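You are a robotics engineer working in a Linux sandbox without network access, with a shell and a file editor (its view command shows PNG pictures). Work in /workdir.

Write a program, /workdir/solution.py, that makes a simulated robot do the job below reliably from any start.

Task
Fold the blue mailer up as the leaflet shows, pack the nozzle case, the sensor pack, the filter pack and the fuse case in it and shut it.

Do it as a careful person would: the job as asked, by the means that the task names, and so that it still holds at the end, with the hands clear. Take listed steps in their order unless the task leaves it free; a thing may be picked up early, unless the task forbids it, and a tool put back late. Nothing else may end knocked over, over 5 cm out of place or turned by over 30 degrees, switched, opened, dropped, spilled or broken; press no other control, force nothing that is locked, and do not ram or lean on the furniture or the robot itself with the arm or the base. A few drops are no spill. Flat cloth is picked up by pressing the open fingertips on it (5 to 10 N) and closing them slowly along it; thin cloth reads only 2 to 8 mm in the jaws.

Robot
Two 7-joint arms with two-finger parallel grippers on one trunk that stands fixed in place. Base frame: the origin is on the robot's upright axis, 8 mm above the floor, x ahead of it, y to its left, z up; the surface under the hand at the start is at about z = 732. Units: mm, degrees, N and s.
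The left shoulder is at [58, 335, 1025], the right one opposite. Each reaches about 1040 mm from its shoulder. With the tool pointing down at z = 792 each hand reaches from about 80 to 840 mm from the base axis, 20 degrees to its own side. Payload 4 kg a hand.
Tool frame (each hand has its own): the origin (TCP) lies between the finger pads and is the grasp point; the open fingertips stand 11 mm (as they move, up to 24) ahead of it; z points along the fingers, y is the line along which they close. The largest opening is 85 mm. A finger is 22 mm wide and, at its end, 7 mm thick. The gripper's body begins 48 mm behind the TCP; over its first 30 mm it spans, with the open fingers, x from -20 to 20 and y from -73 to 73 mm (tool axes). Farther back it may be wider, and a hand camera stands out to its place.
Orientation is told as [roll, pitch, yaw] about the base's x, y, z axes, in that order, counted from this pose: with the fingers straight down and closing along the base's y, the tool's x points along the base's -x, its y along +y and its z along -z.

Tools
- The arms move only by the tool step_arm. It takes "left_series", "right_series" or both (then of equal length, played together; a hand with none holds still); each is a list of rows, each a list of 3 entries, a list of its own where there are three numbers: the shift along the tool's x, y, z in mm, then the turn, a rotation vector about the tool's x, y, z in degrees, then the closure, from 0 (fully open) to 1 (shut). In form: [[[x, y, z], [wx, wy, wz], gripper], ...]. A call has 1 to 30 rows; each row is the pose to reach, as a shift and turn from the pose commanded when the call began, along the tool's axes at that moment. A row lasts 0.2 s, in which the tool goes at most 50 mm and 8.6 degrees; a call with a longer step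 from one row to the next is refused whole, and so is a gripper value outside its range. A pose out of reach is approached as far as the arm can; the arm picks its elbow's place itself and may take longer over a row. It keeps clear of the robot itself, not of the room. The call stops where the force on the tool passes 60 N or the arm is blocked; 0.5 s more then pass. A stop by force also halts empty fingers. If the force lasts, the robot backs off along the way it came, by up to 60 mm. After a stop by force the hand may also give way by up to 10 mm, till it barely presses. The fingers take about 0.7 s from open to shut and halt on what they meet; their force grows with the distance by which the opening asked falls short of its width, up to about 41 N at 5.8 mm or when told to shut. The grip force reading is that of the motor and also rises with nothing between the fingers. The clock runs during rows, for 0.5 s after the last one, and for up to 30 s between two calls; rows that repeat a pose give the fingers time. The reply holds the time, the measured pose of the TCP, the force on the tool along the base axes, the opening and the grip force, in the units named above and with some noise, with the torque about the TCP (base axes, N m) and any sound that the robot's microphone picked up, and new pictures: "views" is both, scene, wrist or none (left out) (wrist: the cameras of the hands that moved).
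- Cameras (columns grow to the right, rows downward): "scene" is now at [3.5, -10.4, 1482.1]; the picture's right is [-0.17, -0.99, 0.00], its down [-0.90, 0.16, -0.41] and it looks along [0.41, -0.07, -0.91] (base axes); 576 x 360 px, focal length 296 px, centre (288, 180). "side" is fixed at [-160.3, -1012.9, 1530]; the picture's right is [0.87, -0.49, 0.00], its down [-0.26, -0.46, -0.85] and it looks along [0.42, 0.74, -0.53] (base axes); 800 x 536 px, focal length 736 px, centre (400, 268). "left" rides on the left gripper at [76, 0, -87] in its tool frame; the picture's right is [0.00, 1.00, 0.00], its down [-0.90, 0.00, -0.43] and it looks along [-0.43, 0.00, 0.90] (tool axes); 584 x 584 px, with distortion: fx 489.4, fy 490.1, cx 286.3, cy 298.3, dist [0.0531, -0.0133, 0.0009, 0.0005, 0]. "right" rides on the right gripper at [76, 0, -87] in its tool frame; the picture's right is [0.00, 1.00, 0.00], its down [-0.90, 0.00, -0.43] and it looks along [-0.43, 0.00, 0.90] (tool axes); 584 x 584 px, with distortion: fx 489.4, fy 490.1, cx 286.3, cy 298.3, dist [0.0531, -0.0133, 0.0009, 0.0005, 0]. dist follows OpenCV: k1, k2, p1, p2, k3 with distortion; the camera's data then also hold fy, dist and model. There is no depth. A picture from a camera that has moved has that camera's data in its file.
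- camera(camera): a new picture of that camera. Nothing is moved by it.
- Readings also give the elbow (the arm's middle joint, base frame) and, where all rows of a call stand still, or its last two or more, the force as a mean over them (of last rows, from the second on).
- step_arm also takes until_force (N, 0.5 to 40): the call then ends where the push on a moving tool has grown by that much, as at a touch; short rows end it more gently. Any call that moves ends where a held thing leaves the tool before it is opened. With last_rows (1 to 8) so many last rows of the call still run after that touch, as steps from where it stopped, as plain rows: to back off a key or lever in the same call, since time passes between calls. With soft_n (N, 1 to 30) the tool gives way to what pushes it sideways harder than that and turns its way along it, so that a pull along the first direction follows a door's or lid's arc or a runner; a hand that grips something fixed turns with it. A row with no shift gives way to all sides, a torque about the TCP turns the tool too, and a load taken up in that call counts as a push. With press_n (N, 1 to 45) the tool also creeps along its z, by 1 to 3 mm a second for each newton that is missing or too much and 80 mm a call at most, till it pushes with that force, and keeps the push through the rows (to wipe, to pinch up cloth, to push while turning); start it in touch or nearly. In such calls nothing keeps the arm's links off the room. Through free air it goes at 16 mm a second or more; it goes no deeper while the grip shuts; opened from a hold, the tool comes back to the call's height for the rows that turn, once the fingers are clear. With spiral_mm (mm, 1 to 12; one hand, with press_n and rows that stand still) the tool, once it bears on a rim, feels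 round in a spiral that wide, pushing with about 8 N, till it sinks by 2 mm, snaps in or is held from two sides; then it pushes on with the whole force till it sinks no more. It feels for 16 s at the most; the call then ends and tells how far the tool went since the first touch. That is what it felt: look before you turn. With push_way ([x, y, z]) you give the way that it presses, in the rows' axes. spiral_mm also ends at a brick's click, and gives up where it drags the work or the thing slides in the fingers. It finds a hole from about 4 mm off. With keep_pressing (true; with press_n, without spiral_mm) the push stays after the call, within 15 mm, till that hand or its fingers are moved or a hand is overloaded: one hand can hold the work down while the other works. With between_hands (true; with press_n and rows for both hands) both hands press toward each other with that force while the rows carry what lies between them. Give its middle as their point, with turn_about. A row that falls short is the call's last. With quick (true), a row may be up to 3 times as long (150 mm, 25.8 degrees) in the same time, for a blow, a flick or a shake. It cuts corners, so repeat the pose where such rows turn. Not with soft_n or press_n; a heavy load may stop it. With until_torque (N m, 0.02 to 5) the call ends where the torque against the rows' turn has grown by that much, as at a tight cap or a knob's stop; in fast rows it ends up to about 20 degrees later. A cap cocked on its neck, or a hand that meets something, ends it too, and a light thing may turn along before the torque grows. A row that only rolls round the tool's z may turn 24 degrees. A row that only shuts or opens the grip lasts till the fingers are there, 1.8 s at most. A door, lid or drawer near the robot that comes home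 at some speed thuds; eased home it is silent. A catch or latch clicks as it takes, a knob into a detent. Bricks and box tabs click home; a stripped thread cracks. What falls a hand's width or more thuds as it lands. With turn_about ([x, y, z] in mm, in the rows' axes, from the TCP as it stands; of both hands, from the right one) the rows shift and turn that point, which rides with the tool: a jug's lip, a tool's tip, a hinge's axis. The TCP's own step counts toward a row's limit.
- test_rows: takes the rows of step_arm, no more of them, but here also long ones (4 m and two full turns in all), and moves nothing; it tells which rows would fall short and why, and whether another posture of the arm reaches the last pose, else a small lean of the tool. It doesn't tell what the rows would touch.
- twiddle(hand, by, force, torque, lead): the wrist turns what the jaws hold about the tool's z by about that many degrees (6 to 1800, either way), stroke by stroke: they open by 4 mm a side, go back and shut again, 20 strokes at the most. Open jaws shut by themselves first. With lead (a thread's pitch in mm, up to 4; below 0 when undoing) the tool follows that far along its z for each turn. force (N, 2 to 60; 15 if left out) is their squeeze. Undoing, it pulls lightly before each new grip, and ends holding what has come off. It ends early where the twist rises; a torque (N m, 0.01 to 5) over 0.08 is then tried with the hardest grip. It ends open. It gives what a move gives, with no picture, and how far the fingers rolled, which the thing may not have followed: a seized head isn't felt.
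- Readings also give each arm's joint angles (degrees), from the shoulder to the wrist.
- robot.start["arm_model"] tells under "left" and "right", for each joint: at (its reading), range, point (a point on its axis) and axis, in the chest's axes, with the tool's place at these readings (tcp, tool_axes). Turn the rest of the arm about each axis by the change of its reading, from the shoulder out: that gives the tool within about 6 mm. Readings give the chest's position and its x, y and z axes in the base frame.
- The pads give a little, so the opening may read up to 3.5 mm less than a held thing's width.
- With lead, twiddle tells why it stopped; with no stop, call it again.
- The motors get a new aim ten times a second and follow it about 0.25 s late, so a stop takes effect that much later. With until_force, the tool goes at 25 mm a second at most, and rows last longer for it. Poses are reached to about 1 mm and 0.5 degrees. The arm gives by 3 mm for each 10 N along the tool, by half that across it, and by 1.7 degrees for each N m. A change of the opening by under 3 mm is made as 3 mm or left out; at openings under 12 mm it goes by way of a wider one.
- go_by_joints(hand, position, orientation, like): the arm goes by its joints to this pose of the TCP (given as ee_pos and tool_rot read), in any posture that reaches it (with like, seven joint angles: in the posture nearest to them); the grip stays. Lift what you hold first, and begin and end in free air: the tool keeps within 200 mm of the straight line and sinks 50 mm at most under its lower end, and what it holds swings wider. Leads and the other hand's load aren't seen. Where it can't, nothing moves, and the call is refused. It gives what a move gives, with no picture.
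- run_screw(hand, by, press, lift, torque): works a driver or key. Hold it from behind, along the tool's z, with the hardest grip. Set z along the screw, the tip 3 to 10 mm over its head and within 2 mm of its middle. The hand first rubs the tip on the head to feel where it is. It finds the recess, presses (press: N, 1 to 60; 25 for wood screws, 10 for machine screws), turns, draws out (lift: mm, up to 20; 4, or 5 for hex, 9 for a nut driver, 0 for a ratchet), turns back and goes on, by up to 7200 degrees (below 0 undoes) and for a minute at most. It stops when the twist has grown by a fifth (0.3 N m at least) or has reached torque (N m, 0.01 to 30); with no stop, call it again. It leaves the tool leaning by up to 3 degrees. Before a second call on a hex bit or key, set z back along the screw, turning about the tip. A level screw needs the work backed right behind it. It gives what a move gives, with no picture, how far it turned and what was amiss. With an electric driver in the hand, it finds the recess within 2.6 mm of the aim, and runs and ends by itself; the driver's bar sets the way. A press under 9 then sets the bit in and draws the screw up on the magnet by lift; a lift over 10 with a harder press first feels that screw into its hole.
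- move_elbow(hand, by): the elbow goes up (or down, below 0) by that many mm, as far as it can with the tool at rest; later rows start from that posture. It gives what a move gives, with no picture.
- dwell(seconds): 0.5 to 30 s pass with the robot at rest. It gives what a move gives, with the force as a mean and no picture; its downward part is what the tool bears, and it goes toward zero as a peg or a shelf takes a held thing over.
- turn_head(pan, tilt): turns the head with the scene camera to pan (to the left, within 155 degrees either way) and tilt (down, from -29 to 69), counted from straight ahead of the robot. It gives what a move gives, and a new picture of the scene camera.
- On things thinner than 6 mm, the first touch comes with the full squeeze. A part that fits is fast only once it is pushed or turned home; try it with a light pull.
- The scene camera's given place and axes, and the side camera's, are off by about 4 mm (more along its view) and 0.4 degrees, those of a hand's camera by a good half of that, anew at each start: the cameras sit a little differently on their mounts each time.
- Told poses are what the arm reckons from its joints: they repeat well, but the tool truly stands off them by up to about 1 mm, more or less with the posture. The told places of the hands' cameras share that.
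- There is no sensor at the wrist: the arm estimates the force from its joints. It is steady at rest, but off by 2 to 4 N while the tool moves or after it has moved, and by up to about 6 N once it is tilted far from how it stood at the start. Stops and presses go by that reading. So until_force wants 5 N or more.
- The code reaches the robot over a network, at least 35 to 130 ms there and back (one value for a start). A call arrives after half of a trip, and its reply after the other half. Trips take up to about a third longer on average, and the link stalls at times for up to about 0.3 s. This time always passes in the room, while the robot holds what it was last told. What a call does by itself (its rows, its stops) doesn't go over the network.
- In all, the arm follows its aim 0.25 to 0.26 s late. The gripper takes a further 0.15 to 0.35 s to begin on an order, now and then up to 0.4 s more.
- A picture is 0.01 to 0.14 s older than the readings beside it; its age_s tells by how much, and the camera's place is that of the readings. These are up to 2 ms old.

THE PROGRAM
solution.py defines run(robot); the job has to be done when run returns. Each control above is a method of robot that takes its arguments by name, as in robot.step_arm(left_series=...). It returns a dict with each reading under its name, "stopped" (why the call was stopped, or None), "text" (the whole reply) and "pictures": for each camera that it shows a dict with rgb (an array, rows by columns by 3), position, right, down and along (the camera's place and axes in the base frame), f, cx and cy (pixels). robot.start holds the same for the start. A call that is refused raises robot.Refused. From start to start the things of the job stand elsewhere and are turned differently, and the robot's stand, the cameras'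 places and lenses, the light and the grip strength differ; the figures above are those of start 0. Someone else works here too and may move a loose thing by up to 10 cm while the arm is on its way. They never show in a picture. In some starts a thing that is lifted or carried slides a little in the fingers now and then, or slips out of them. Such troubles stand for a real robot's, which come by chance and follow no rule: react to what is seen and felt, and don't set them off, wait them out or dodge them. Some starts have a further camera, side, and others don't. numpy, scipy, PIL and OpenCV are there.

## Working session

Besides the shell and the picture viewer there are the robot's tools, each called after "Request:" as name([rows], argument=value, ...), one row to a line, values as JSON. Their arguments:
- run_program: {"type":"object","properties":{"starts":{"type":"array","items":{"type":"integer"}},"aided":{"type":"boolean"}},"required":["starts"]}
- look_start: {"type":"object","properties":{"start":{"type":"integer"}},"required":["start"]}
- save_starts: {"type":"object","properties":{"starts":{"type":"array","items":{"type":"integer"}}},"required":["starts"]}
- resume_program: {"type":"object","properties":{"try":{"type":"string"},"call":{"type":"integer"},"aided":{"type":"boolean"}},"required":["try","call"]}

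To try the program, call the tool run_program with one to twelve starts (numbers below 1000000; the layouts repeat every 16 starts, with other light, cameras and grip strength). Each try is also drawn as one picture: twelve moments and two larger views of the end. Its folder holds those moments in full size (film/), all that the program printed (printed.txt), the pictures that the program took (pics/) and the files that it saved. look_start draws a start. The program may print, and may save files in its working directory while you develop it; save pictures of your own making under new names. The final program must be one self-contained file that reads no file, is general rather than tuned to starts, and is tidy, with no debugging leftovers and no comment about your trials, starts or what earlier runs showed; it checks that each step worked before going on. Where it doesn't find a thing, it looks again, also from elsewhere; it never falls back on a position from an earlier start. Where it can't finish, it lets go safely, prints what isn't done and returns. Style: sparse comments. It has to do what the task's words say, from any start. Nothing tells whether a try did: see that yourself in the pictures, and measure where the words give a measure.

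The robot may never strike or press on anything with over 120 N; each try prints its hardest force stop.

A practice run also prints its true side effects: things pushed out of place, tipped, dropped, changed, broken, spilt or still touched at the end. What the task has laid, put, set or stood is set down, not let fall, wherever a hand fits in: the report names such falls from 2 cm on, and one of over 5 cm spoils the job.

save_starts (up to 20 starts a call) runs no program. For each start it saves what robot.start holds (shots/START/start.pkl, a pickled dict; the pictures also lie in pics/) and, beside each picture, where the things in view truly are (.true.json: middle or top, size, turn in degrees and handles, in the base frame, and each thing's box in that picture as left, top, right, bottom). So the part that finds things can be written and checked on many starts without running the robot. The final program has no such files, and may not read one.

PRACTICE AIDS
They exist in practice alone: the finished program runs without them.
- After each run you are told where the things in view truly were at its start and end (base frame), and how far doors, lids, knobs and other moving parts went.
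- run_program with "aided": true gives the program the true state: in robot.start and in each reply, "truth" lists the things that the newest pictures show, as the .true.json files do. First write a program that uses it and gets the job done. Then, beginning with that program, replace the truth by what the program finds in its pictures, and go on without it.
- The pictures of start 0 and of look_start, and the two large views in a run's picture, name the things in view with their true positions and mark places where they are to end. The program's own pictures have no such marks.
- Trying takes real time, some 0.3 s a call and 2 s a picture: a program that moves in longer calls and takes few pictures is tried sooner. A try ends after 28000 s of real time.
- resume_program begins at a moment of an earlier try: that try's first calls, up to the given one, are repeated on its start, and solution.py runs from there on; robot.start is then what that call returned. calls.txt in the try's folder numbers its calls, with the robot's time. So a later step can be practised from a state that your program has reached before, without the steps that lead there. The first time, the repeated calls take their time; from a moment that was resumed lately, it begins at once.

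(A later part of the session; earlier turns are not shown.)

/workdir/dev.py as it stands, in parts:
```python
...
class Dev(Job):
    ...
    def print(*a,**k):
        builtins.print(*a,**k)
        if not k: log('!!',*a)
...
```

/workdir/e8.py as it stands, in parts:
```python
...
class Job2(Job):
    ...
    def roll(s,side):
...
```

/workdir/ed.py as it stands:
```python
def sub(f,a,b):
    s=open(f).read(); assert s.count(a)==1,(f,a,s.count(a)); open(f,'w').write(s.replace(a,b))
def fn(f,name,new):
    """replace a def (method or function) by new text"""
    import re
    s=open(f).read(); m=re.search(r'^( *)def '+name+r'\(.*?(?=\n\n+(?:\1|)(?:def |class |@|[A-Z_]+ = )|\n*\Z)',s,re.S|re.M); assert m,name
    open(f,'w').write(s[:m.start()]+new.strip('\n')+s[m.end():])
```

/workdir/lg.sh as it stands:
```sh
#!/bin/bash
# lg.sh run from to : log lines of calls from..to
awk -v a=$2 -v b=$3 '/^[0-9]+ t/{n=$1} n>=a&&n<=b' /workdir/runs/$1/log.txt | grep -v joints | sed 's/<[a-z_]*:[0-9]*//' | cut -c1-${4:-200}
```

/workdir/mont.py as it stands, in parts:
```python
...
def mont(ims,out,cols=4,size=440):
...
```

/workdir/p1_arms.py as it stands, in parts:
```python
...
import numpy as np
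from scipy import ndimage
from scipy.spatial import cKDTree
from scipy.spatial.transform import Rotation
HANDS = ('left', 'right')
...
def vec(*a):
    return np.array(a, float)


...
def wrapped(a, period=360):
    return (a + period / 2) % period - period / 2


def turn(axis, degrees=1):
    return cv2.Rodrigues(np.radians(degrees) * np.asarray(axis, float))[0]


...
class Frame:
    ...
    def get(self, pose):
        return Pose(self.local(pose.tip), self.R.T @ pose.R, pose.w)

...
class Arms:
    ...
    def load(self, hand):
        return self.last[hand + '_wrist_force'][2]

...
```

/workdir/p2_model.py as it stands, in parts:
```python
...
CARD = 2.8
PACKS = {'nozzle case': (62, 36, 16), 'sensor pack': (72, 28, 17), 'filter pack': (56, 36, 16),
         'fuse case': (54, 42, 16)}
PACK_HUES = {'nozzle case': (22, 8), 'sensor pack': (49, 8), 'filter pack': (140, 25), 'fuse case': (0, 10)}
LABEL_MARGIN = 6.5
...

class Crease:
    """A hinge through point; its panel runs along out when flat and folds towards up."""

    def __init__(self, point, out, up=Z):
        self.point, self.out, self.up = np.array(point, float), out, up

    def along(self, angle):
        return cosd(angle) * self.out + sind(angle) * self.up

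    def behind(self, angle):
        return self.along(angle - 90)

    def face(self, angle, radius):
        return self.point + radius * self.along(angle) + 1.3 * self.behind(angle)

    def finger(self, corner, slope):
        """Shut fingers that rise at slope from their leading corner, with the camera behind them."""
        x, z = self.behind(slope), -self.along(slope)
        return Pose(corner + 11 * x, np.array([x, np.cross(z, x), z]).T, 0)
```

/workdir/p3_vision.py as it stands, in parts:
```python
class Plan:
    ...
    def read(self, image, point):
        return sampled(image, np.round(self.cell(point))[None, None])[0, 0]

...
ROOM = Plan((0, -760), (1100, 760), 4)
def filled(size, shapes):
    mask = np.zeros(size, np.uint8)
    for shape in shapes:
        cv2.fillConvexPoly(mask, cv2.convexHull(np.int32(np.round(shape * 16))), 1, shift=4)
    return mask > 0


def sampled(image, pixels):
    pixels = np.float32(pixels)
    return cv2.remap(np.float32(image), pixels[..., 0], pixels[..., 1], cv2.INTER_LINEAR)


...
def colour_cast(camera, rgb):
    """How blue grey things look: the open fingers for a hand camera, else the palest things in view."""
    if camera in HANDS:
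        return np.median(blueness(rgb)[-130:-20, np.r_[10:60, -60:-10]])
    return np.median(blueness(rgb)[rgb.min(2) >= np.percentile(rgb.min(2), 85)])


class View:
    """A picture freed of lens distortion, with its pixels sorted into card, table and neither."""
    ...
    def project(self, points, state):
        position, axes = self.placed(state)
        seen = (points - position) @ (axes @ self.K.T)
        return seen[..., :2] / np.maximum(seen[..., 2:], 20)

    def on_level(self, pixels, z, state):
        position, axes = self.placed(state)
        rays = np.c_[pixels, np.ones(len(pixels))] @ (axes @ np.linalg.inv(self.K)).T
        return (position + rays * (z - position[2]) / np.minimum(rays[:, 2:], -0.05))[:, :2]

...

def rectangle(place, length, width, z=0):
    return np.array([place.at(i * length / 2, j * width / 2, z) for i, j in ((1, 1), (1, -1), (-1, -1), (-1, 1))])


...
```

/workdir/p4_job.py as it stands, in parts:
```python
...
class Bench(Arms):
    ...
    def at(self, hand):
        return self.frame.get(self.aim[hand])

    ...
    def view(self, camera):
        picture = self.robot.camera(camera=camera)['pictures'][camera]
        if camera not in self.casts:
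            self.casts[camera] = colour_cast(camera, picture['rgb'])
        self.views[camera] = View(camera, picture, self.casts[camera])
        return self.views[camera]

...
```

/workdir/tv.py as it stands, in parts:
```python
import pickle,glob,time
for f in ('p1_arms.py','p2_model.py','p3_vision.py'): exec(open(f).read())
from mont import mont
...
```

```bash
cd /workdir
./lg.sh 056_start12 0 170 170 | grep -v 'stand_by\|feel\|hold:' | grep -v 'press:2' | cut -c1-150 | awk '!/pick|set_aside|calibrate/' | head -90
```

```text
home -44,14,-26,104,6,64,15 -45,13,-27,104,7,64,15
6 t23 wait |l 147.1,126.3,229.4 w85.0 F-2,-2,-2 |r -82.1,195.8,230.5 w85.0 F-3,0,-1 M-3,3 y-0 
10 t30 wait |l 97.2,-36.3,229.3 w85.0 F-3,1,-0 |r -132.2,33.0,229.2 w85.0 F0,3,0 M-3,3 y-0 
14 t34 wait |l 133.7,14.8,269.5 w85.0 F-3,-1,-1 |r -133.7,96.5,269.2 w85.0 F-0,1,-1 M-3,3 y-0 
  LOOK 29 524.0,98.4,732.8 106.3 err -0.1,1.0,-0.2 0.7 mis 0.001,0.003,0.003  0.2s
== CHECKPOINT 1 call 30: room is made for folding
  SIGHT 32 fuse case 450,-196 -0.4,-0.2
  SIGHT 34 fuse case 449,-197 -0.8,-0.8
  SIGHT 39 fuse case 421,-316 -0.4,0.2
  SIGHT 42 filter pack 367,-182 -1.0,0.3
  SIGHT 44 filter pack 367,-182 -1.4,-0.0
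  SIGHT 49 filter pack 325,-281 -0.2,0.2
== CHECKPOINT 2 call 51: the blank is slid into reach
52 t81 slide_blank:4 |l 88.9,30.8,41.8 w85.0 F-1,-1,1 |r -87.5,82.9,41.8 w85.0 F-2,2,-2 M-0,1 y1 
54 t83 press:6 |l 88.0,30.1,2.5 w85.0 F2,1,13 |r -87.3,82.9,1.9 w85.0 F-2,5,8 M-0,1 y1 
55 t83 press:6 |l 88.0,30.1,2.5 w85.0 F2,1,15 |r -87.3,82.9,1.8 w85.0 F-3,5,13 M-0,1 y1 
56 t86 slide_blank:6 |l 92.6,41.1,1.9 w85.0 F-2,-6,8 |r -84.6,93.1,1.4 w85.0 F-4,-2,8 M2,7 y1 
57 t86 slide_blank:7 |l 93.4,45.5,36.4 w85.0 F-1,-0,-1 |r -83.6,97.8,35.2 w85.0 F-0,1,-2 M2,9 y1 
  LOOK 61 515.2,98.7,732.8 106.4 err -0.7,0.4,-0.2 0.6 mis 0.001,0.003,0.003  0.2s
62 t90 slide_blank:4 |l 73.6,2.0,41.9 w85.0 F-0,-1,-0 |r -73.7,111.7,42.6 w85.0 F-1,0,0 M-1,0 y1 
64 t92 press:6 |l 74.3,1.2,2.5 w85.0 F0,1,10 |r -73.7,111.6,2.0 w85.0 F-2,4,7 M-1,0 y1 
65 t93 press:6 |l 74.2,1.2,2.5 w85.0 F0,1,13 |r -73.7,111.6,1.9 w85.0 F-3,5,11 M-1,0 y1 
66 t97 slide_blank:6 |l 48.0,74.2,1.7 w85.0 F1,-5,9 |r -130.5,67.4,1.5 w85.0 F4,7,10 M-12,22 y31 
67 t98 slide_blank:7 |l 49.5,78.5,35.5 w85.0 F0,0,-1 |r -133.9,66.8,35.5 w85.0 F-2,1,-2 M-12,22 y31 
  LOOK 71 497.3,82.0,732.8 136.4 err -0.4,1.0,-0.2 0.6 mis 0.001,0.004,0.003  0.2s
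72 t103 slide_blank:4 |l 35.1,-29.4,42.9 w85.0 F-2,1,-0 |r -32.8,141.7,43.0 w85.0 F-2,3,-1 M-0,1 y1 
74 t106 press:6 |l 34.9,-29.6,2.7 w85.0 F1,0,12 |r -33.3,141.1,2.1 w85.0 F-0,4,6 M-0,1 y1 
75 t106 press:6 |l 34.8,-29.5,2.7 w85.0 F1,0,14 |r -33.3,141.1,1.9 w85.0 F0,7,14 M-0,1 y1 
76 t110 slide_blank:6 |l 53.5,47.1,1.7 w85.0 F-5,-6,8 |r -105.9,125.9,1.1 w85.0 F5,3,11 M-2,34 y29 
77 t112 slide_blank:7 |l 57.4,49.8,35.5 w85.0 F-1,1,0 |r -109.9,126.1,34.3 w85.0 F1,2,-1 M-2,34 y29 
  LOOK 81 470.9,56.1,732.8 168.9 err -5.1,-0.9,-0.2 -3.9 mis 0.014,0.046,0.058  0.2s
82 t116 slide_blank:4 |l 10.5,-36.3,41.6 w85.0 F-2,2,-1 |r -7.3,146.8,42.2 w85.0 F0,2,-0 M-5,-1 y-4 
84 t117 press:6 |l 10.3,-36.5,2.7 w85.0 F1,-1,10 |r -7.8,147.0,1.9 w85.0 F2,4,9 M-5,-1 y-4 
85 t118 press:6 |l 10.3,-36.5,2.5 w85.0 F3,-1,16 |r -7.8,147.0,1.8 w85.0 F2,5,12 M-5,-1 y-4 
86 t120 slide_blank:6 |l 24.5,-30.1,1.9 w85.0 F-5,-1,12 |r -19.6,144.4,1.6 w85.0 F6,1,10 M-1,1 y0 
87 t121 slide_blank:7 |l 30.5,-30.9,34.6 w85.0 F0,-0,1 |r -21.9,145.9,36.4 w85.0 F0,-0,-2 M-0,1 y0 
  LOOK 91 471.9,54.8,732.8 168.9 err 0.9,-0.0,-0.2 0.1 mis 0.001,0.005,0.003  0.2s
92 t126 slide_blank:4 |l 10.5,-35.9,42.6 w85.0 F-2,2,-0 |r -7.8,147.1,42.4 w85.0 F-1,2,-0 M1,-0 y0 
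94 t128 press:6 |l 10.4,-36.5,2.6 w85.0 F2,-1,10 |r -7.8,146.5,1.9 w85.0 F2,3,8 M1,-0 y0 
95 t128 press:6 |l 10.4,-36.6,2.6 w85.0 F3,-2,12 |r -7.8,146.5,1.7 w85.0 F3,4,14 M1,-0 y0 
96 t131 slide_blank:6 |l 27.0,-30.7,2.0 w85.0 F-6,1,8 |r -17.6,143.2,1.4 w85.0 F6,2,13 M4,2 y4 
97 t132 slide_blank:7 |l 31.9,-31.7,35.6 w85.0 F-1,2,-2 |r -21.5,145.1,35.8 w85.0 F2,0,-0 M4,2 y4 
  LOOK 101 468.6,54.2,732.8 172.5 err 0.6,0.2,-0.2 0.5 mis 0.001,0.005,0.003  0.3s
102 t137 slide_blank:4 |l 7.9,-37.1,42.7 w85.0 F1,-1,-0 |r -4.9,147.3,42.3 w85.0 F-0,1,-0 M1,0 y0 
104 t139 press:6 |l 7.3,-36.6,2.7 w85.0 F2,0,10 |r -5.0,146.3,2.0 w85.0 F1,3,8 M1,0 y0 
105 t140 press:6 |l 7.2,-36.6,2.6 w85.0 F2,-0,14 |r -5.0,146.2,1.8 w85.0 F2,3,14 M1,0 y0 
106 t142 slide_blank:6 |l 18.3,-34.2,1.9 w85.0 F-4,0,10 |r -9.3,143.5,1.5 w85.0 F6,2,12 M3,1 y1 
107 t143 slide_blank:7 |l 24.1,-35.0,35.9 w85.0 F-2,-1,0 |r -11.4,145.8,35.2 w85.0 F0,2,-1 M3,1 y2 
  LOOK 111 466.7,54.1,732.8 174.3 err 0.7,0.2,-0.2 0.7 mis 0.001,0.005,0.003  0.2s
== CHECKPOINT 3 call 112: the front wall is raised
115 t152 press:6 |r 36.3,25.0,6.3 w85.0 F4,7,20 M1,0 y1 
116 t152 press:6 |r 36.2,25.0,6.1 w85.0 F6,9,31 M1,0 y1 
117 t153 press:6 |r 36.2,25.0,6.1 w85.0 F7,10,35 M1,0 y1 
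  LOOK 120 467.0,54.0,732.8 174.3 err 1.0,0.1,-0.2 0.7 mis 0.001,0.006,0.001  0.2s
121 t155 pry:6 |l 36.3,-131.3,68.7 w0.0 F-0,0,-1 M1,0 y1 
124 t162 pry:10 |l 35.6,-116.0,29.2 w0.0 F-2,-18,4 M-0,0 y1 front=31
125 t163 pry:11 |l 36.5,-134.2,1.8 w0.0 F-1,2,2 M-0,0 y1 front=11
127 t170 raise_front:16 |l 35.8,-33.5,26.4 w0.0 F2,-5,9 M-0,0 y1 front=141 Lfe=-12 Rfe=-12
128 t176 wait |l 35.7,-32.9,25.8 w0.0 F2,-5,8 |r 36.1,24.6,6.0 w85.0 F5,10,34 M-0,0 y1 front=142 Lfe=-15 Rfe=-15
129 t178 raise_front:18 |l 36.8,-116.2,106.3 w0.0 F1,4,1 M-0,0 y1 front=83 Rfe=-1
130 t179 raise_front:19 |r 37.3,24.9,78.4 w85.0 F0,1,-3 M-0,0 y1 front=83 Rfe=-1
  LOOK 134 467.1,54.5,732.8 174.3 err 0.1,0.5,-0.2 0.7 mis 0.001,0.016,0.004 front=83/83 0.2s
== CHECKPOINT 4 call 135: the back wall is raised
138 t188 press:6 |l 1.2,-8.6,6.4 w85.0 F5,1,22 M0,1 y1 front=83 Lfe=-1 Rfe=-1
139 t188 press:6 |l 1.1,-8.6,6.2 w85.0 F8,-1,34 M0,1 y1 front=83 Lfe=-1 Rfe=-1
140 t189 press:6 |l 1.1,-8.5,6.2 w85.0 F9,-1,38 M0,1 y1 front=83 Lfe=-1 Rfe=-1
  LOOK 143 466.8,54.8,732.8 174.4 err -0.2,0.8,-0.2 0.6 mis 0.001,0.014,0.003 front=83/83 0.2s
144 t191 pry:6 |r 1.0,291.4,70.3 w0.0 F2,1,-1 M-0,1 y1 front=83 Lfe=-1 Rfe=-1
147 t199 pry:10 |r 1.7,255.9,101.6 w0.0 F1,8,1 M-0,1 y1 back=9 front=83 Lfe=-1 lid=25 Rfe=-1 flap=6
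148 t201 pry:11 |r 2.3,294.5,3.4 w0.0 F0,2,-0 M-0,1 y1 front=83 Lfe=-1 lid=6 Rfe=-1 flap=1
149 t206 raise_back:19 |r 1.6,95.0,183.1 w0.0 F-1,2,-2 M-0,1 y1 back=64 front=83 Lfe=-1 lid=24 Rfe=-1 flap=3
150 t208 raise_back:22 |r 2.0,78.5,48.7 w0.0 F1,7,9 M-0,1 y1 back=77 front=83 lid=10 Rfe=-1 flap=1
151 t212 raise_back:23 |r 2.3,26.5,28.1 w0.0 F3,22,22 M-0,1 y1 back=142 front=83 Lbe=-13 lid=-48 Rbe=-13 Rfe=-1
152 t217 wait |l 0.4,-8.3,6.2 w85.0 F8,-2,38 |r 2.0,24.7,26.0 w0.0 F2,19,18 M-0,1 y1 back=147 front=83 Lbe=-28 lid=-55 Rbe=-28 Rfe=-1 flap=1
153 t221 raise_back:25 |r 0.8,256.8,169.7 w0.0 F-0,-1,-4 M-0,1 y1 back=80 front=83 Lbe=-11 Lfe=-1 lid=-27 Rbe=-11 Rfe=-1 flap=1
154 t223 raise_back:27 |l 1.2,-8.9,87.1 w85.0 F-1,2,-0 M-0,1 y1 back=80 front=83 Lfe=-1 lid=-27 Rbe=-11 Rfe=-1 flap=1
  LOOK 158 468.3,54.6,732.8 174.3 err 1.2,0.7,-0.2 0.7 mis 0.006,0.014,0.048 front=83/83 back=80/80 lid=-27/-27 flap=0/1 Lbe=-11/-11 Rbe=-11/-11 0.4s
== CHECKPOINT 5 call 159: the mailer is turned to face the robot
160 t230 turn_to_face:4 |l 1.5,-55.5,97.4 w33.5 F1,-0,-0 M1,1 y1 back=80 front=83 Lfe=-1 lid=-27 Rfe=-1 flap=1
161 t235 turn_to_face:5 |l 1.1,-56.4,27.3 w2.7 F0,3,-1 M1,-0 y-0 back=78 front=90 Lbe=-11 Lfe=-1 lid=-27 Rbe=-11 Rfe=-1 flap=1
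162 t239 turn_to_face:6 |l 80.3,63.2,27.8 w2.7 F-1,-0,-1 M25,57 y95 back=75 front=90 Lbe=-11 Lfe=-1 lid=-28 Rbe=-11 Rfe=-1
163 t241 turn_to_face:8 |l 0.3,-58.2,107.8 w34.0 F2,2,0 M-1,-2 y0 back=75 front=83 Lfe=-1 lid=-28 Rbe=-11 Rfe=-1
  LOOK 167 438.3,1.2,732.8 -90.3 err 0.2,-0.3,-0.2 0.3 mis 0.058,0.003,0.003 front=85/83 back=77/75 lid=-29/-28 flap=0/1 Lbe=-11/-11 Rbe=-11/-11 0.6s
== CHECKPOINT 6 call 168: the left ears are turned in
```

```bash
cd /workdir && cat t2.py | head -40; ls shots | head -30; ls shots/3 shots/3/pics; python3 -c "
import json,glob
f=sorted(glob.glob('shots/3/pics/*scene.true.json'))[0]
for t in json.load(open(f)) if isinstance(json.load(open(f)),list) else json.load(open(f)).get('things'):
    if 'mailer' not in t['name']: print(t)
"
```

```text
exec(open('tv.py').read())
ims=[]
for f in sorted(glob.glob('runs/05[23]_*/shots.pkl')):
    S=pickle.load(open(f,'rb')); T=S[0][3]; t0=time.time(); st=pickle.load(open(f.replace('shots','state'),'rb'))
    cast={c:colour_cast(c,p['rgb']) for _,c,p,_,_ in S[:3]}
    V=[View(c,p,cast[c]) for _,c,p,_,_ in S]
    top,big=table_map(V[0],st); im=np.uint8(V[0].laid_on(ROOM,V[0].rgb,st['z'],st))[:,:,::-1].copy(); im[~top]//=3; im[big,2]=255; ims.append(im)
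    for v,names in [(V[0],list(PACKS))]+[(V[7+i],[n]) for i,n in enumerate(PACKS)]:
        R=labelled_packs(v,st,st['z'])
        if v.camera=='scene': R=[r for r in R if sampled(top,ROOM.cell(r[2].origin)[None,None])[0,0]>.5]
        for n in names:
            r=[q for q in R if q[1]==n]
            if not r: print(f,n,'NONE'); continue
            d,_,p,sides,h=r[0]; alt=[q[0] for q in r if np.linalg.norm(q[2].origin-p.origin)>20]
            print(v.camera[0],n[:3],'%.1f'%d,np.round(p.origin[:2]-T[n]['centre'][:2]).astype(int),'%.0f'%wrapped(p.yaw-T[n]['yaw'],180),(vec(*PACKS[n][:2])-sides).round(1),'h%.0f'%h,'ALT%.1f'%alt[0] if alt else '',end='|')
    print('%.1f'%(time.time()-t0))
mont(ims,'v/m1.png',4,380)
0
1
10
11
12
13
14
15
2
3
4
5
6
7
8
9
shots/3:
pics
start.pkl

shots/3/pics:
000_left.json
000_left.png
000_left.true.json
000_right.json
000_right.png
000_right.true.json
000_scene.json
000_scene.png
000_scene.true.json
000_side.json
000_side.png
000_side.true.json
{'name': 'nozzle case', 'centre': [497.0, 453.0, 744.0], 'size': [62.0, 36.0, 16.0], 'yaw': 24.0, 'tilt': 0, 'foot_top_z': [736.0, 752.0], 'box': [193, 134, 205, 152]}
{'name': 'sensor pack', 'centre': [363.0, 446.0, 745.0], 'size': [72.0, 28.0, 17.0], 'yaw': 120.0, 'tilt': 0, 'foot_top_z': [736.0, 753.0], 'box': [171, 169, 196, 184]}
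{'name': 'filter pack', 'centre': [439.0, -247.0, 744.0], 'size': [56.0, 36.0, 16.0], 'yaw': 44.0, 'tilt': 0, 'foot_top_z': [736.0, 752.0], 'box': [398, 195, 421, 217]}
{'name': 'fuse case', 'centre': [536.0, -302.0, 744.0], 'size': [54.0, 42.0, 16.0], 'yaw': -31.0, 'tilt': 0, 'foot_top_z': [736.0, 752.0], 'box': [417, 172, 440, 193]}
```

```bash
cd /workdir && cat > ds.py <<'E'
exec(open('tv.py').read())
def dataset():
    D=[]
    for f in sorted(glob.glob('runs/05[23]_*/shots.pkl')):
        S=pickle.load(open(f,'rb')); T=S[0][3]; st=pickle.load(open(f.replace('shots','state'),'rb'))
        cast={c:colour_cast(c,p['rgb']) for _,c,p,_,_ in S[:3]}
        for i in (0,7,8,9,10): D.append((f[5:16]+':%d'%i,View(S[i][1],S[i][2],cast[S[i][1]]),st,T))
    for n in range(16):
        s=pickle.load(open('shots/%d/start.pkl'%n,'rb')); T={}
        for f in glob.glob('shots/%d/pics/*.true.json'%n): T.update({t['name']:t for t in json.load(open(f))})
        for c in ('left','right'):
            p=s['pictures'][c]; D.append(('s%d%s'%(n,c[0]),View(c,p,colour_cast(c,p['rgb'])),{'z':T['fuse case']['foot_top_z'][0]},T))
    return D
def true_corners(t):
    F=Frame([*t['centre'][:2],t['foot_top_z'][0]],t['yaw']); l,w,h=t['size']
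    return np.array([F.at(i*l/2,j*w/2,k*h) for i in(1,-1) for j in (1,-1) for k in (0,1)])
E
python3 - <<'E'
exec(open('ds.py').read())
C={n:[] for n in PACKS}; TB=[]
for tag,v,st,T in dataset():
    if v.camera=='scene': continue
    ch=cv2.GaussianBlur(np.float32(v.rgb),(0,0),1)+3; ch/=ch.sum(2,keepdims=True)
    if v.table.sum()>1000: TB.append(np.median(ch[v.table],0))
    for n in PACKS:
        if n not in T: continue
        px=v.project(true_corners(T[n]),st)
        if px.min()<10 or px.max()>574 or (px[:,1].max()>365 and (px[:,0].min()<130 or px[:,0].max()>455)): continue
        c=ch[filled(v.card.shape,[px])]; c=c[np.argsort(c.min(1))[:len(c)//4]]
        C[n].append(np.median(c,0))
np.set_printoptions(precision=3,suppress=True)
for n,c in {**C,'table':TB}.items(): c=np.array(c); print(n,len(c),np.median(c,0),c.min(0),c.max(0))
E
```

```text
Traceback (most recent call last):
  File "<stdin>", line 3, in <module>
  File "<string>", line 10, in dataset
TypeError: string indices must be integers, not 'str'
```

```bash
cd /workdir && sed -i "s/for t in json.load(open(f))/for t in json.load(open(f))['things']/" ds.py; python3 - <<'E'
exec(open('ds.py').read())
C={n:[] for n in PACKS}; TB=[]
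for tag,v,st,T in dataset():
    if v.camera=='scene': continue
    ch=cv2.GaussianBlur(np.float32(v.rgb),(0,0),1)+3; ch/=ch.sum(2,keepdims=True)
    if v.table.sum()>1000: TB.append(np.median(ch[v.table],0))
    for n in PACKS:
        if n not in T: continue
        px=v.project(true_corners(T[n]),st)
        if px.min()<10 or px.max()>574 or (px[:,1].max()>365 and (px[:,0].min()<130 or px[:,0].max()>455)): continue
        c=ch[filled(v.card.shape,[px])]; c=c[np.argsort(c.min(1))[:len(c)//4]]
        C[n].append(np.median(c,0))
np.set_printoptions(precision=3,suppress=True)
for n,c in {**C,'table':TB}.items(): c=np.array(c); print(n,len(c),np.median(c,0),c.min(0),c.max(0))
E
```

```text
nozzle case 20 [0.548 0.309 0.146] [0.504 0.231 0.087] [0.64  0.336 0.194]
sensor pack 20 [0.475 0.389 0.135] [0.432 0.362 0.044] [0.592 0.433 0.2  ]
filter pack 13 [0.25  0.439 0.312] [0.186 0.374 0.228] [0.404 0.481 0.343]
fuse case 17 [0.619 0.211 0.172] [0.547 0.119 0.117] [0.716 0.264 0.246]
table 64 [0.393 0.343 0.255] [0.374 0.321 0.208] [0.461 0.371 0.294]
```

```bash
cd /workdir && python3 - <<'E'
from ed import *
sub('p1_arms.py',"from scipy import ndimage\n","from scipy import ndimage, optimize\n")
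sub('p2_model.py',"class Crease:",'''class Pack(Frame):
    """A pack as it lies: the middle of its underside, its yaw, and its length, width and height."""

    def __init__(self, origin, yaw, size):
        super().__init__(origin, yaw)
        self.size = vec(*size)

    def corners(self):
        return np.vstack([rectangle(self, *self.size[:2], z) for z in (0, self.size[2])])


def rectangle(place, length, width, z=0):
    return np.array([place.at(i * length / 2, j * width / 2, z) for i, j in ((1, 1), (1, -1), (-1, -1), (-1, 1))])


def clearance(pose, solids):
    """How far a gripper, taken as a few blocks, stays from the edges and diagonals of some solids."""
    points = np.vstack([np.linspace(corners[:, None], corners[None], 40).reshape(-1, 3) for corners in solids])
    points = (points - pose.tip) @ pose.R * (1, 1, -1)
    points[:, 1], pad = np.abs(points[:, 1]), pose.w / 2
    blocks = [((-11, pad, 0), (11, pad + 7, 38)), ((-7, pad, 6), (7, pad + 12.5, 44)), ((-14, pad, 44), (14, pad + 31, 60)),
              ((-19, 0, 60), (19, 60 + 0.3 * pad, 105)), ((-58, 0, 95), (90, 40, 330))]
    return min(np.linalg.norm(points - np.clip(points, low, high), axis=1).min() for low, high in blocks)


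class Crease:''')
s=open('p3_vision.py').read()
s=s[:s.index('def rectangle(place')]+'''def outlines_above(image, levels, least_area):
    for level in levels:
        contours, tree = cv2.findContours(np.uint8(image > level), cv2.RETR_CCOMP, cv2.CHAIN_APPROX_SIMPLE)
        for i, contour in enumerate(contours):
            if tree[0, i, 3] < 0 and len(contour) > 3 and cv2.contourArea(hull := cv2.convexHull(contour)) > least_area:
                yield np.float32(hull[:, 0])


def level_rectangle(view, state, outline, z):
    """The rectangle round an outline that lies at height z: its place, its sides and how well it is filled."""
    points = np.float32(view.on_level(outline, z, state))
    centre, (a, b), yaw = cv2.minAreaRect(points)
    return Frame([*centre, z], yaw + 90 * (a < b)), vec(max(a, b), min(a, b)), cv2.contourArea(points) / (a * b + 1e-6)


def hue_error(hue, name):
    return wrapped(hue - PACK_HUES[name][0]) / PACK_HUES[name][1]


def labelled_packs(view, state, floor):
    """Packs that lie label up, known by the label's size and the colour round it."""
    zoom, slack = (1, 1) if view.camera in HANDS else (3, 3.5)
    pale = cv2.resize(cv2.morphologyEx(view.rgb.min(2), cv2.MORPH_CLOSE, np.ones((3, 3))), None, fx=zoom, fy=zoom)
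    for outline in outlines_above(pale, np.geomspace(30, 240, 25), 150):
        place, sides, fill = level_rectangle(view, state, (outline + 0.5) / zoom - 0.5, floor + 16)
        if not (35 < sides[0] < 85 and 12 < sides[1] < 55):
            continue
        label = np.linspace(place.origin, rectangle(place, *sides - 4), 12)
        white = np.percentile(sampled(view.rgb, view.project(label, state)), 70, axis=(0, 1)) + 1
        for name, (length, width, height) in PACKS.items():
            corners = rectangle(place, length - 3, width - 3, height - 15 - slack)
            rim = sampled(view.rgb, view.project(np.linspace(corners, np.roll(corners, 1, 0), 12), state))
            rim = rim.reshape(-1, 3) / white
            colour = np.median(rim[np.argsort(rim.min(1))[:14]], axis=0)
            hue, strength, _ = cv2.cvtColor(np.float32(colour)[None, None], cv2.COLOR_RGB2HSV)[0, 0]
            errors = np.r_[(sides + LABEL_MARGIN - (length, width)) / 1.5, (1 - fill) / 0.05] / slack
            doubt = errors @ errors + hue_error(hue, name) ** 2
            if doubt < 12 and strength > 0.2:
                yield doubt, name, Pack(place.at(0, 0, -16), place.yaw, PACKS[name])


def coloured_outlines(view, name):
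    """Outlines of what has a pack's hue, cut out at several strengths of colour."""
    hue, strength, light = cv2.split(cv2.cvtColor(cv2.GaussianBlur(np.float32(view.rgb), (0, 0), 0.8), cv2.COLOR_RGB2HSV))
    strength[(np.abs(hue_error(hue, name)) > 1.7) | (light < 20)] = 0
    return outlines_above(cv2.medianBlur(strength, 3), np.arange(0.2, 0.85, 0.06), 1200 if view.camera in HANDS else 120)


def box_fit(view, state, outline, corners_at):
    """The three figures that lay a box's outline best on a seen one, and how much of the two is not shared."""
    def apart(figures):
        model = cv2.convexHull(np.float32(view.project(corners_at(*figures), state)))
        shared = max(cv2.intersectConvexConvex(model, outline)[0], 0)
        return 1 - shared / (cv2.contourArea(model) + cv2.contourArea(outline) - shared)

    fit = optimize.minimize(apart, np.zeros(3), method='Nelder-Mead',
                            options={'initial_simplex': 5 * np.eye(4, 3), 'xatol': 0.2, 'fatol': 0.002})
    return fit.fun, tuple(fit.x)


def coloured_packs(view, state, floor, name):
    """A pack that lies on any face, known by its colour and its outline."""
    length, width, height = PACKS[name]
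    for outline in coloured_outlines(view, name):
        for size in ((length, width, height), (length, height, width)):
            place, sides, _ = level_rectangle(view, state, outline, floor + size[2] / 2)
            if (sides > vec(*size[:2]) - 6).all() and (sides < vec(*size[:2]) + 1.2 * size[2]).all():
                def pack(x, y, yaw):
                    return Pack(place.at(x, y, -size[2] / 2), place.yaw + yaw, size)

                for quarter in (0, 90):
                    apart, (x, y, yaw) = box_fit(view, state, outline, lambda x, y, yaw: pack(x, y, yaw + quarter).corners())
                    if apart < 0.11:
                        yield 12 + apart, name, pack(x, y, yaw + quarter)


def slide_in_fingers(view, state, name, hand, corners):
    """How a held pack has moved from corners, given in the hand's axes: along x, along z, and about y."""
    middle = corners.mean(0)

    def corners_at(x, z, tilt):
        return hand.tip + ((corners - middle) @ turn(Y, tilt).T + middle + (x, 0, z)) @ hand.R.T

    area = cv2.contourArea(cv2.convexHull(np.float32(view.project(corners_at(0, 0, 0), state))))
    return min([box_fit(view, state, outline, corners_at) for outline in coloured_outlines(view, name)
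                if 0.5 < cv2.contourArea(outline) / area < 1.5] + [(0.12, (0, 0, 0))])[1]


def find_packs(view, state, region, wanted=()):
    """The packs seen within a region of the room's map; wanted ones are found without a label too."""
    floor, packs = state['z'] + CARD / 2, {}

    def take(candidates):
        for _, name, pack in sorted(candidates, key=lambda found: found[0]):
            if (name not in packs and ROOM.read(region, pack.origin)
                    and all(np.linalg.norm(pack.origin - other.origin) > 20 for other in packs.values())):
                packs[name] = pack

    take(labelled_packs(view, state, floor))
    take([found for name in wanted if name not in packs for found in coloured_packs(view, state, floor, name)])
    return packs
'''
open('p3_vision.py','w').write(s)
E
cat > t3.py <<'E'
exec(open('ds.py').read())
n_ok=n_miss=0; t0=time.time(); k=0
for tag,v,st,T in dataset():
    o=''
    for n in PACKS:
        if n not in T: continue
        px=v.project(true_corners(T[n]),st); k+=1
        vis=v.camera=='scene' or not(px.min()<10 or px.max()>574 or (px[:,1].max()>365 and (px[:,0].min()<130 or px[:,0].max()>455)))
        R=sorted(coloured_packs(v,st,st['z'],n),key=lambda r:r[0])
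        if R:
            d,_,p=R[0]; e=np.linalg.norm(p.origin[:2]-T[n]['centre'][:2])
            o+=' %s %.2f e%.0f y%.0f%s%s'%(n[:3],d-12,e,wrapped(p.yaw-T[n]['yaw'],180),' EDGE' if p.size[2]>20 else '',' FALSE' if e>15 else '')
        elif vis and v.camera!='scene': o+=' %s MISS(d%.0f)'%(n[:3],np.linalg.norm(v.position-T[n]['centre']))
    if o: print(tag,o,end=' | ')
print((time.time()-t0)/k)
E
python3 t3.py
```

```text
052_start13:7  noz 0.04 e1 y-0 | 052_start13:8  sen MISS(d234) | 052_start13:9  fil 0.07 e1 y-1 | 052_start13:10  fus 0.09 e1 y-2 | 052_start2/:7  noz 0.02 e0 y-2 | 052_start2/:8  sen 0.04 e1 y-1 | 052_start2/:9  fil MISS(d233) | 052_start2/:10  fus 0.03 e1 y-0 | 052_start3/:7  noz MISS(d234) sen MISS(d317) | 052_start3/:8  sen 0.10 e1 y0 EDGE | 052_start3/:9  fil 0.10 e3 y-1 fus 0.04 e1 y0 | 052_start3/:10  fil 0.09 e3 y0 fus 0.02 e0 y0 | 052_start5/:7  noz 0.02 e2 y-0 | 052_start5/:8  sen 0.02 e1 y-0 | 052_start5/:9  fil 0.07 e1 y2 | 052_start5/:10  fus 0.03 e0 y-1 | 053_start15:7  noz 0.03 e1 y-0 sen 0.09 e2 y-1 | 053_start15:8  noz 0.05 e2 y0 sen 0.04 e2 y0 | 053_start15:9  fil 0.09 e1 y-2 | 053_start15:10  noz 0.10 e702 y-37 FALSE fus 0.01 e2 y-0 | 053_start7/:7  noz 0.02 e2 y0 | 053_start7/:8  noz 0.04 e1 y1 sen 0.03 e1 y-2 | 053_start7/:9  fil 0.09 e4 y-1 | 053_start7/:10  fil 0.11 e2 y-1 fus 0.02 e1 y0 | 053_start8/:7  noz 0.02 e1 y0 sen 0.04 e1 y-1 | 053_start8/:8  noz 0.05 e0 y1 sen 0.02 e1 y-0 | 053_start8/:9  fil 0.04 e1 y0 | 053_start8/:10  fus 0.03 e2 y-1 | 053_start9/:7  noz 0.04 e2 y-1 | 053_start9/:8  noz 0.05 e1 y2 sen 0.04 e1 y1 | 053_start9/:9  fil 0.02 e1 y0 | 053_start9/:10  fus 0.05 e1 y-1 | s0l  noz 0.07 e2 y0 | s1l  sen MISS(d376) | s2l  sen 0.07 e4 y0 | s2r  fus 0.07 e6 y-2 | s3l  noz MISS(d469) | s4r  fil 0.02 e6 y1 fus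 0.06 e4 y1 | s5l  noz 0.04 e2 y-1 sen 0.10 e4 y-1 | s5r  fus 0.04 e1 y-0 | s6l  noz 0.10 e3 y1 sen 0.03 e4 y-1 | s6r  fus 0.03 e2 y0 | s7l  sen 0.03 e3 y-0 | s8l  sen 0.02 e3 y-0 | s8r  fil 0.04 e3 y-0 fus 0.02 e2 y-0 | s9l  noz 0.10 e1 y-1 sen MISS(d502) | s9r  fil 0.05 e3 y-2 | s10l  noz 0.03 e1 y1 sen 0.02 e2 y-0 | s10r  fus MISS(d438) | s11l  noz 0.03 e4 y-0 sen 0.06 e3 y-0 | s11r  fus 0.02 e3 y-0 | s12l  sen 0.10 e1 y-2 | s12r  fil 0.09 e4 y-0 fus 0.03 e5 y0 | s13l  noz 0.10 e7 y-4 sen 0.07 e6 y1 | s13r  fil 0.08 e1 y-1 | s14l  noz MISS(d509) | s14r  fus 0.02 e1 y1 | s15l  noz 0.09 e4 y-2 sen MISS(d418) fus 0.06 e697 y37 EDGE FALSE | s15r  fil 0.06 e3 y-0 fus 0.02 e3 y-0 | 0.08985524707370335
```

```bash
cd /workdir && python3 - <<'E'
exec(open('ds.py').read())
ims=[];im2=[]
W={'052_start13:8':'sensor pack','052_start2/:9':'filter pack','052_start3/:7':'nozzle case','052_start3/:8':'sensor pack','053_start15:10':'fuse case'}
for tag,v,st,T in dataset():
    if tag in W:
        n=W[tag]; c=v.project(true_corners(T[n]),st).mean(0).astype(int); sl=np.s_[max(c[1]-110,0):c[1]+110,c[0]-110:c[0]+110]
        hue,s,l=cv2.split(cv2.cvtColor(cv2.GaussianBlur(np.float32(v.rgb),(0,0),0.8),cv2.COLOR_RGB2HSV))
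        ok=abs(hue_error(hue,n))<1.7; print(tag,np.percentile(wrapped(hue[sl][s[sl]>np.percentile(s[sl],95)]),[10,50,90]))
        ims.append(np.ascontiguousarray(v.rgb[sl][:,:,::-1])); im2.append(np.uint8(np.dstack([s*ok,s*ok,s])[sl]*255))
mont(ims+im2,'v/a.png',5,280)
E
```

```text
052_start13:8 [35.27518311 39.11029816 42.30417175]
052_start2/:9 [36.03108521 37.04077148 50.33922272]
052_start3/:7 [13.85782623 17.82662201 25.10854187]
052_start3/:8 [30.03052368 34.81279755 37.52794342]
053_start15:10 [-7.81886597 -5.46408081 -0.64782715]
```

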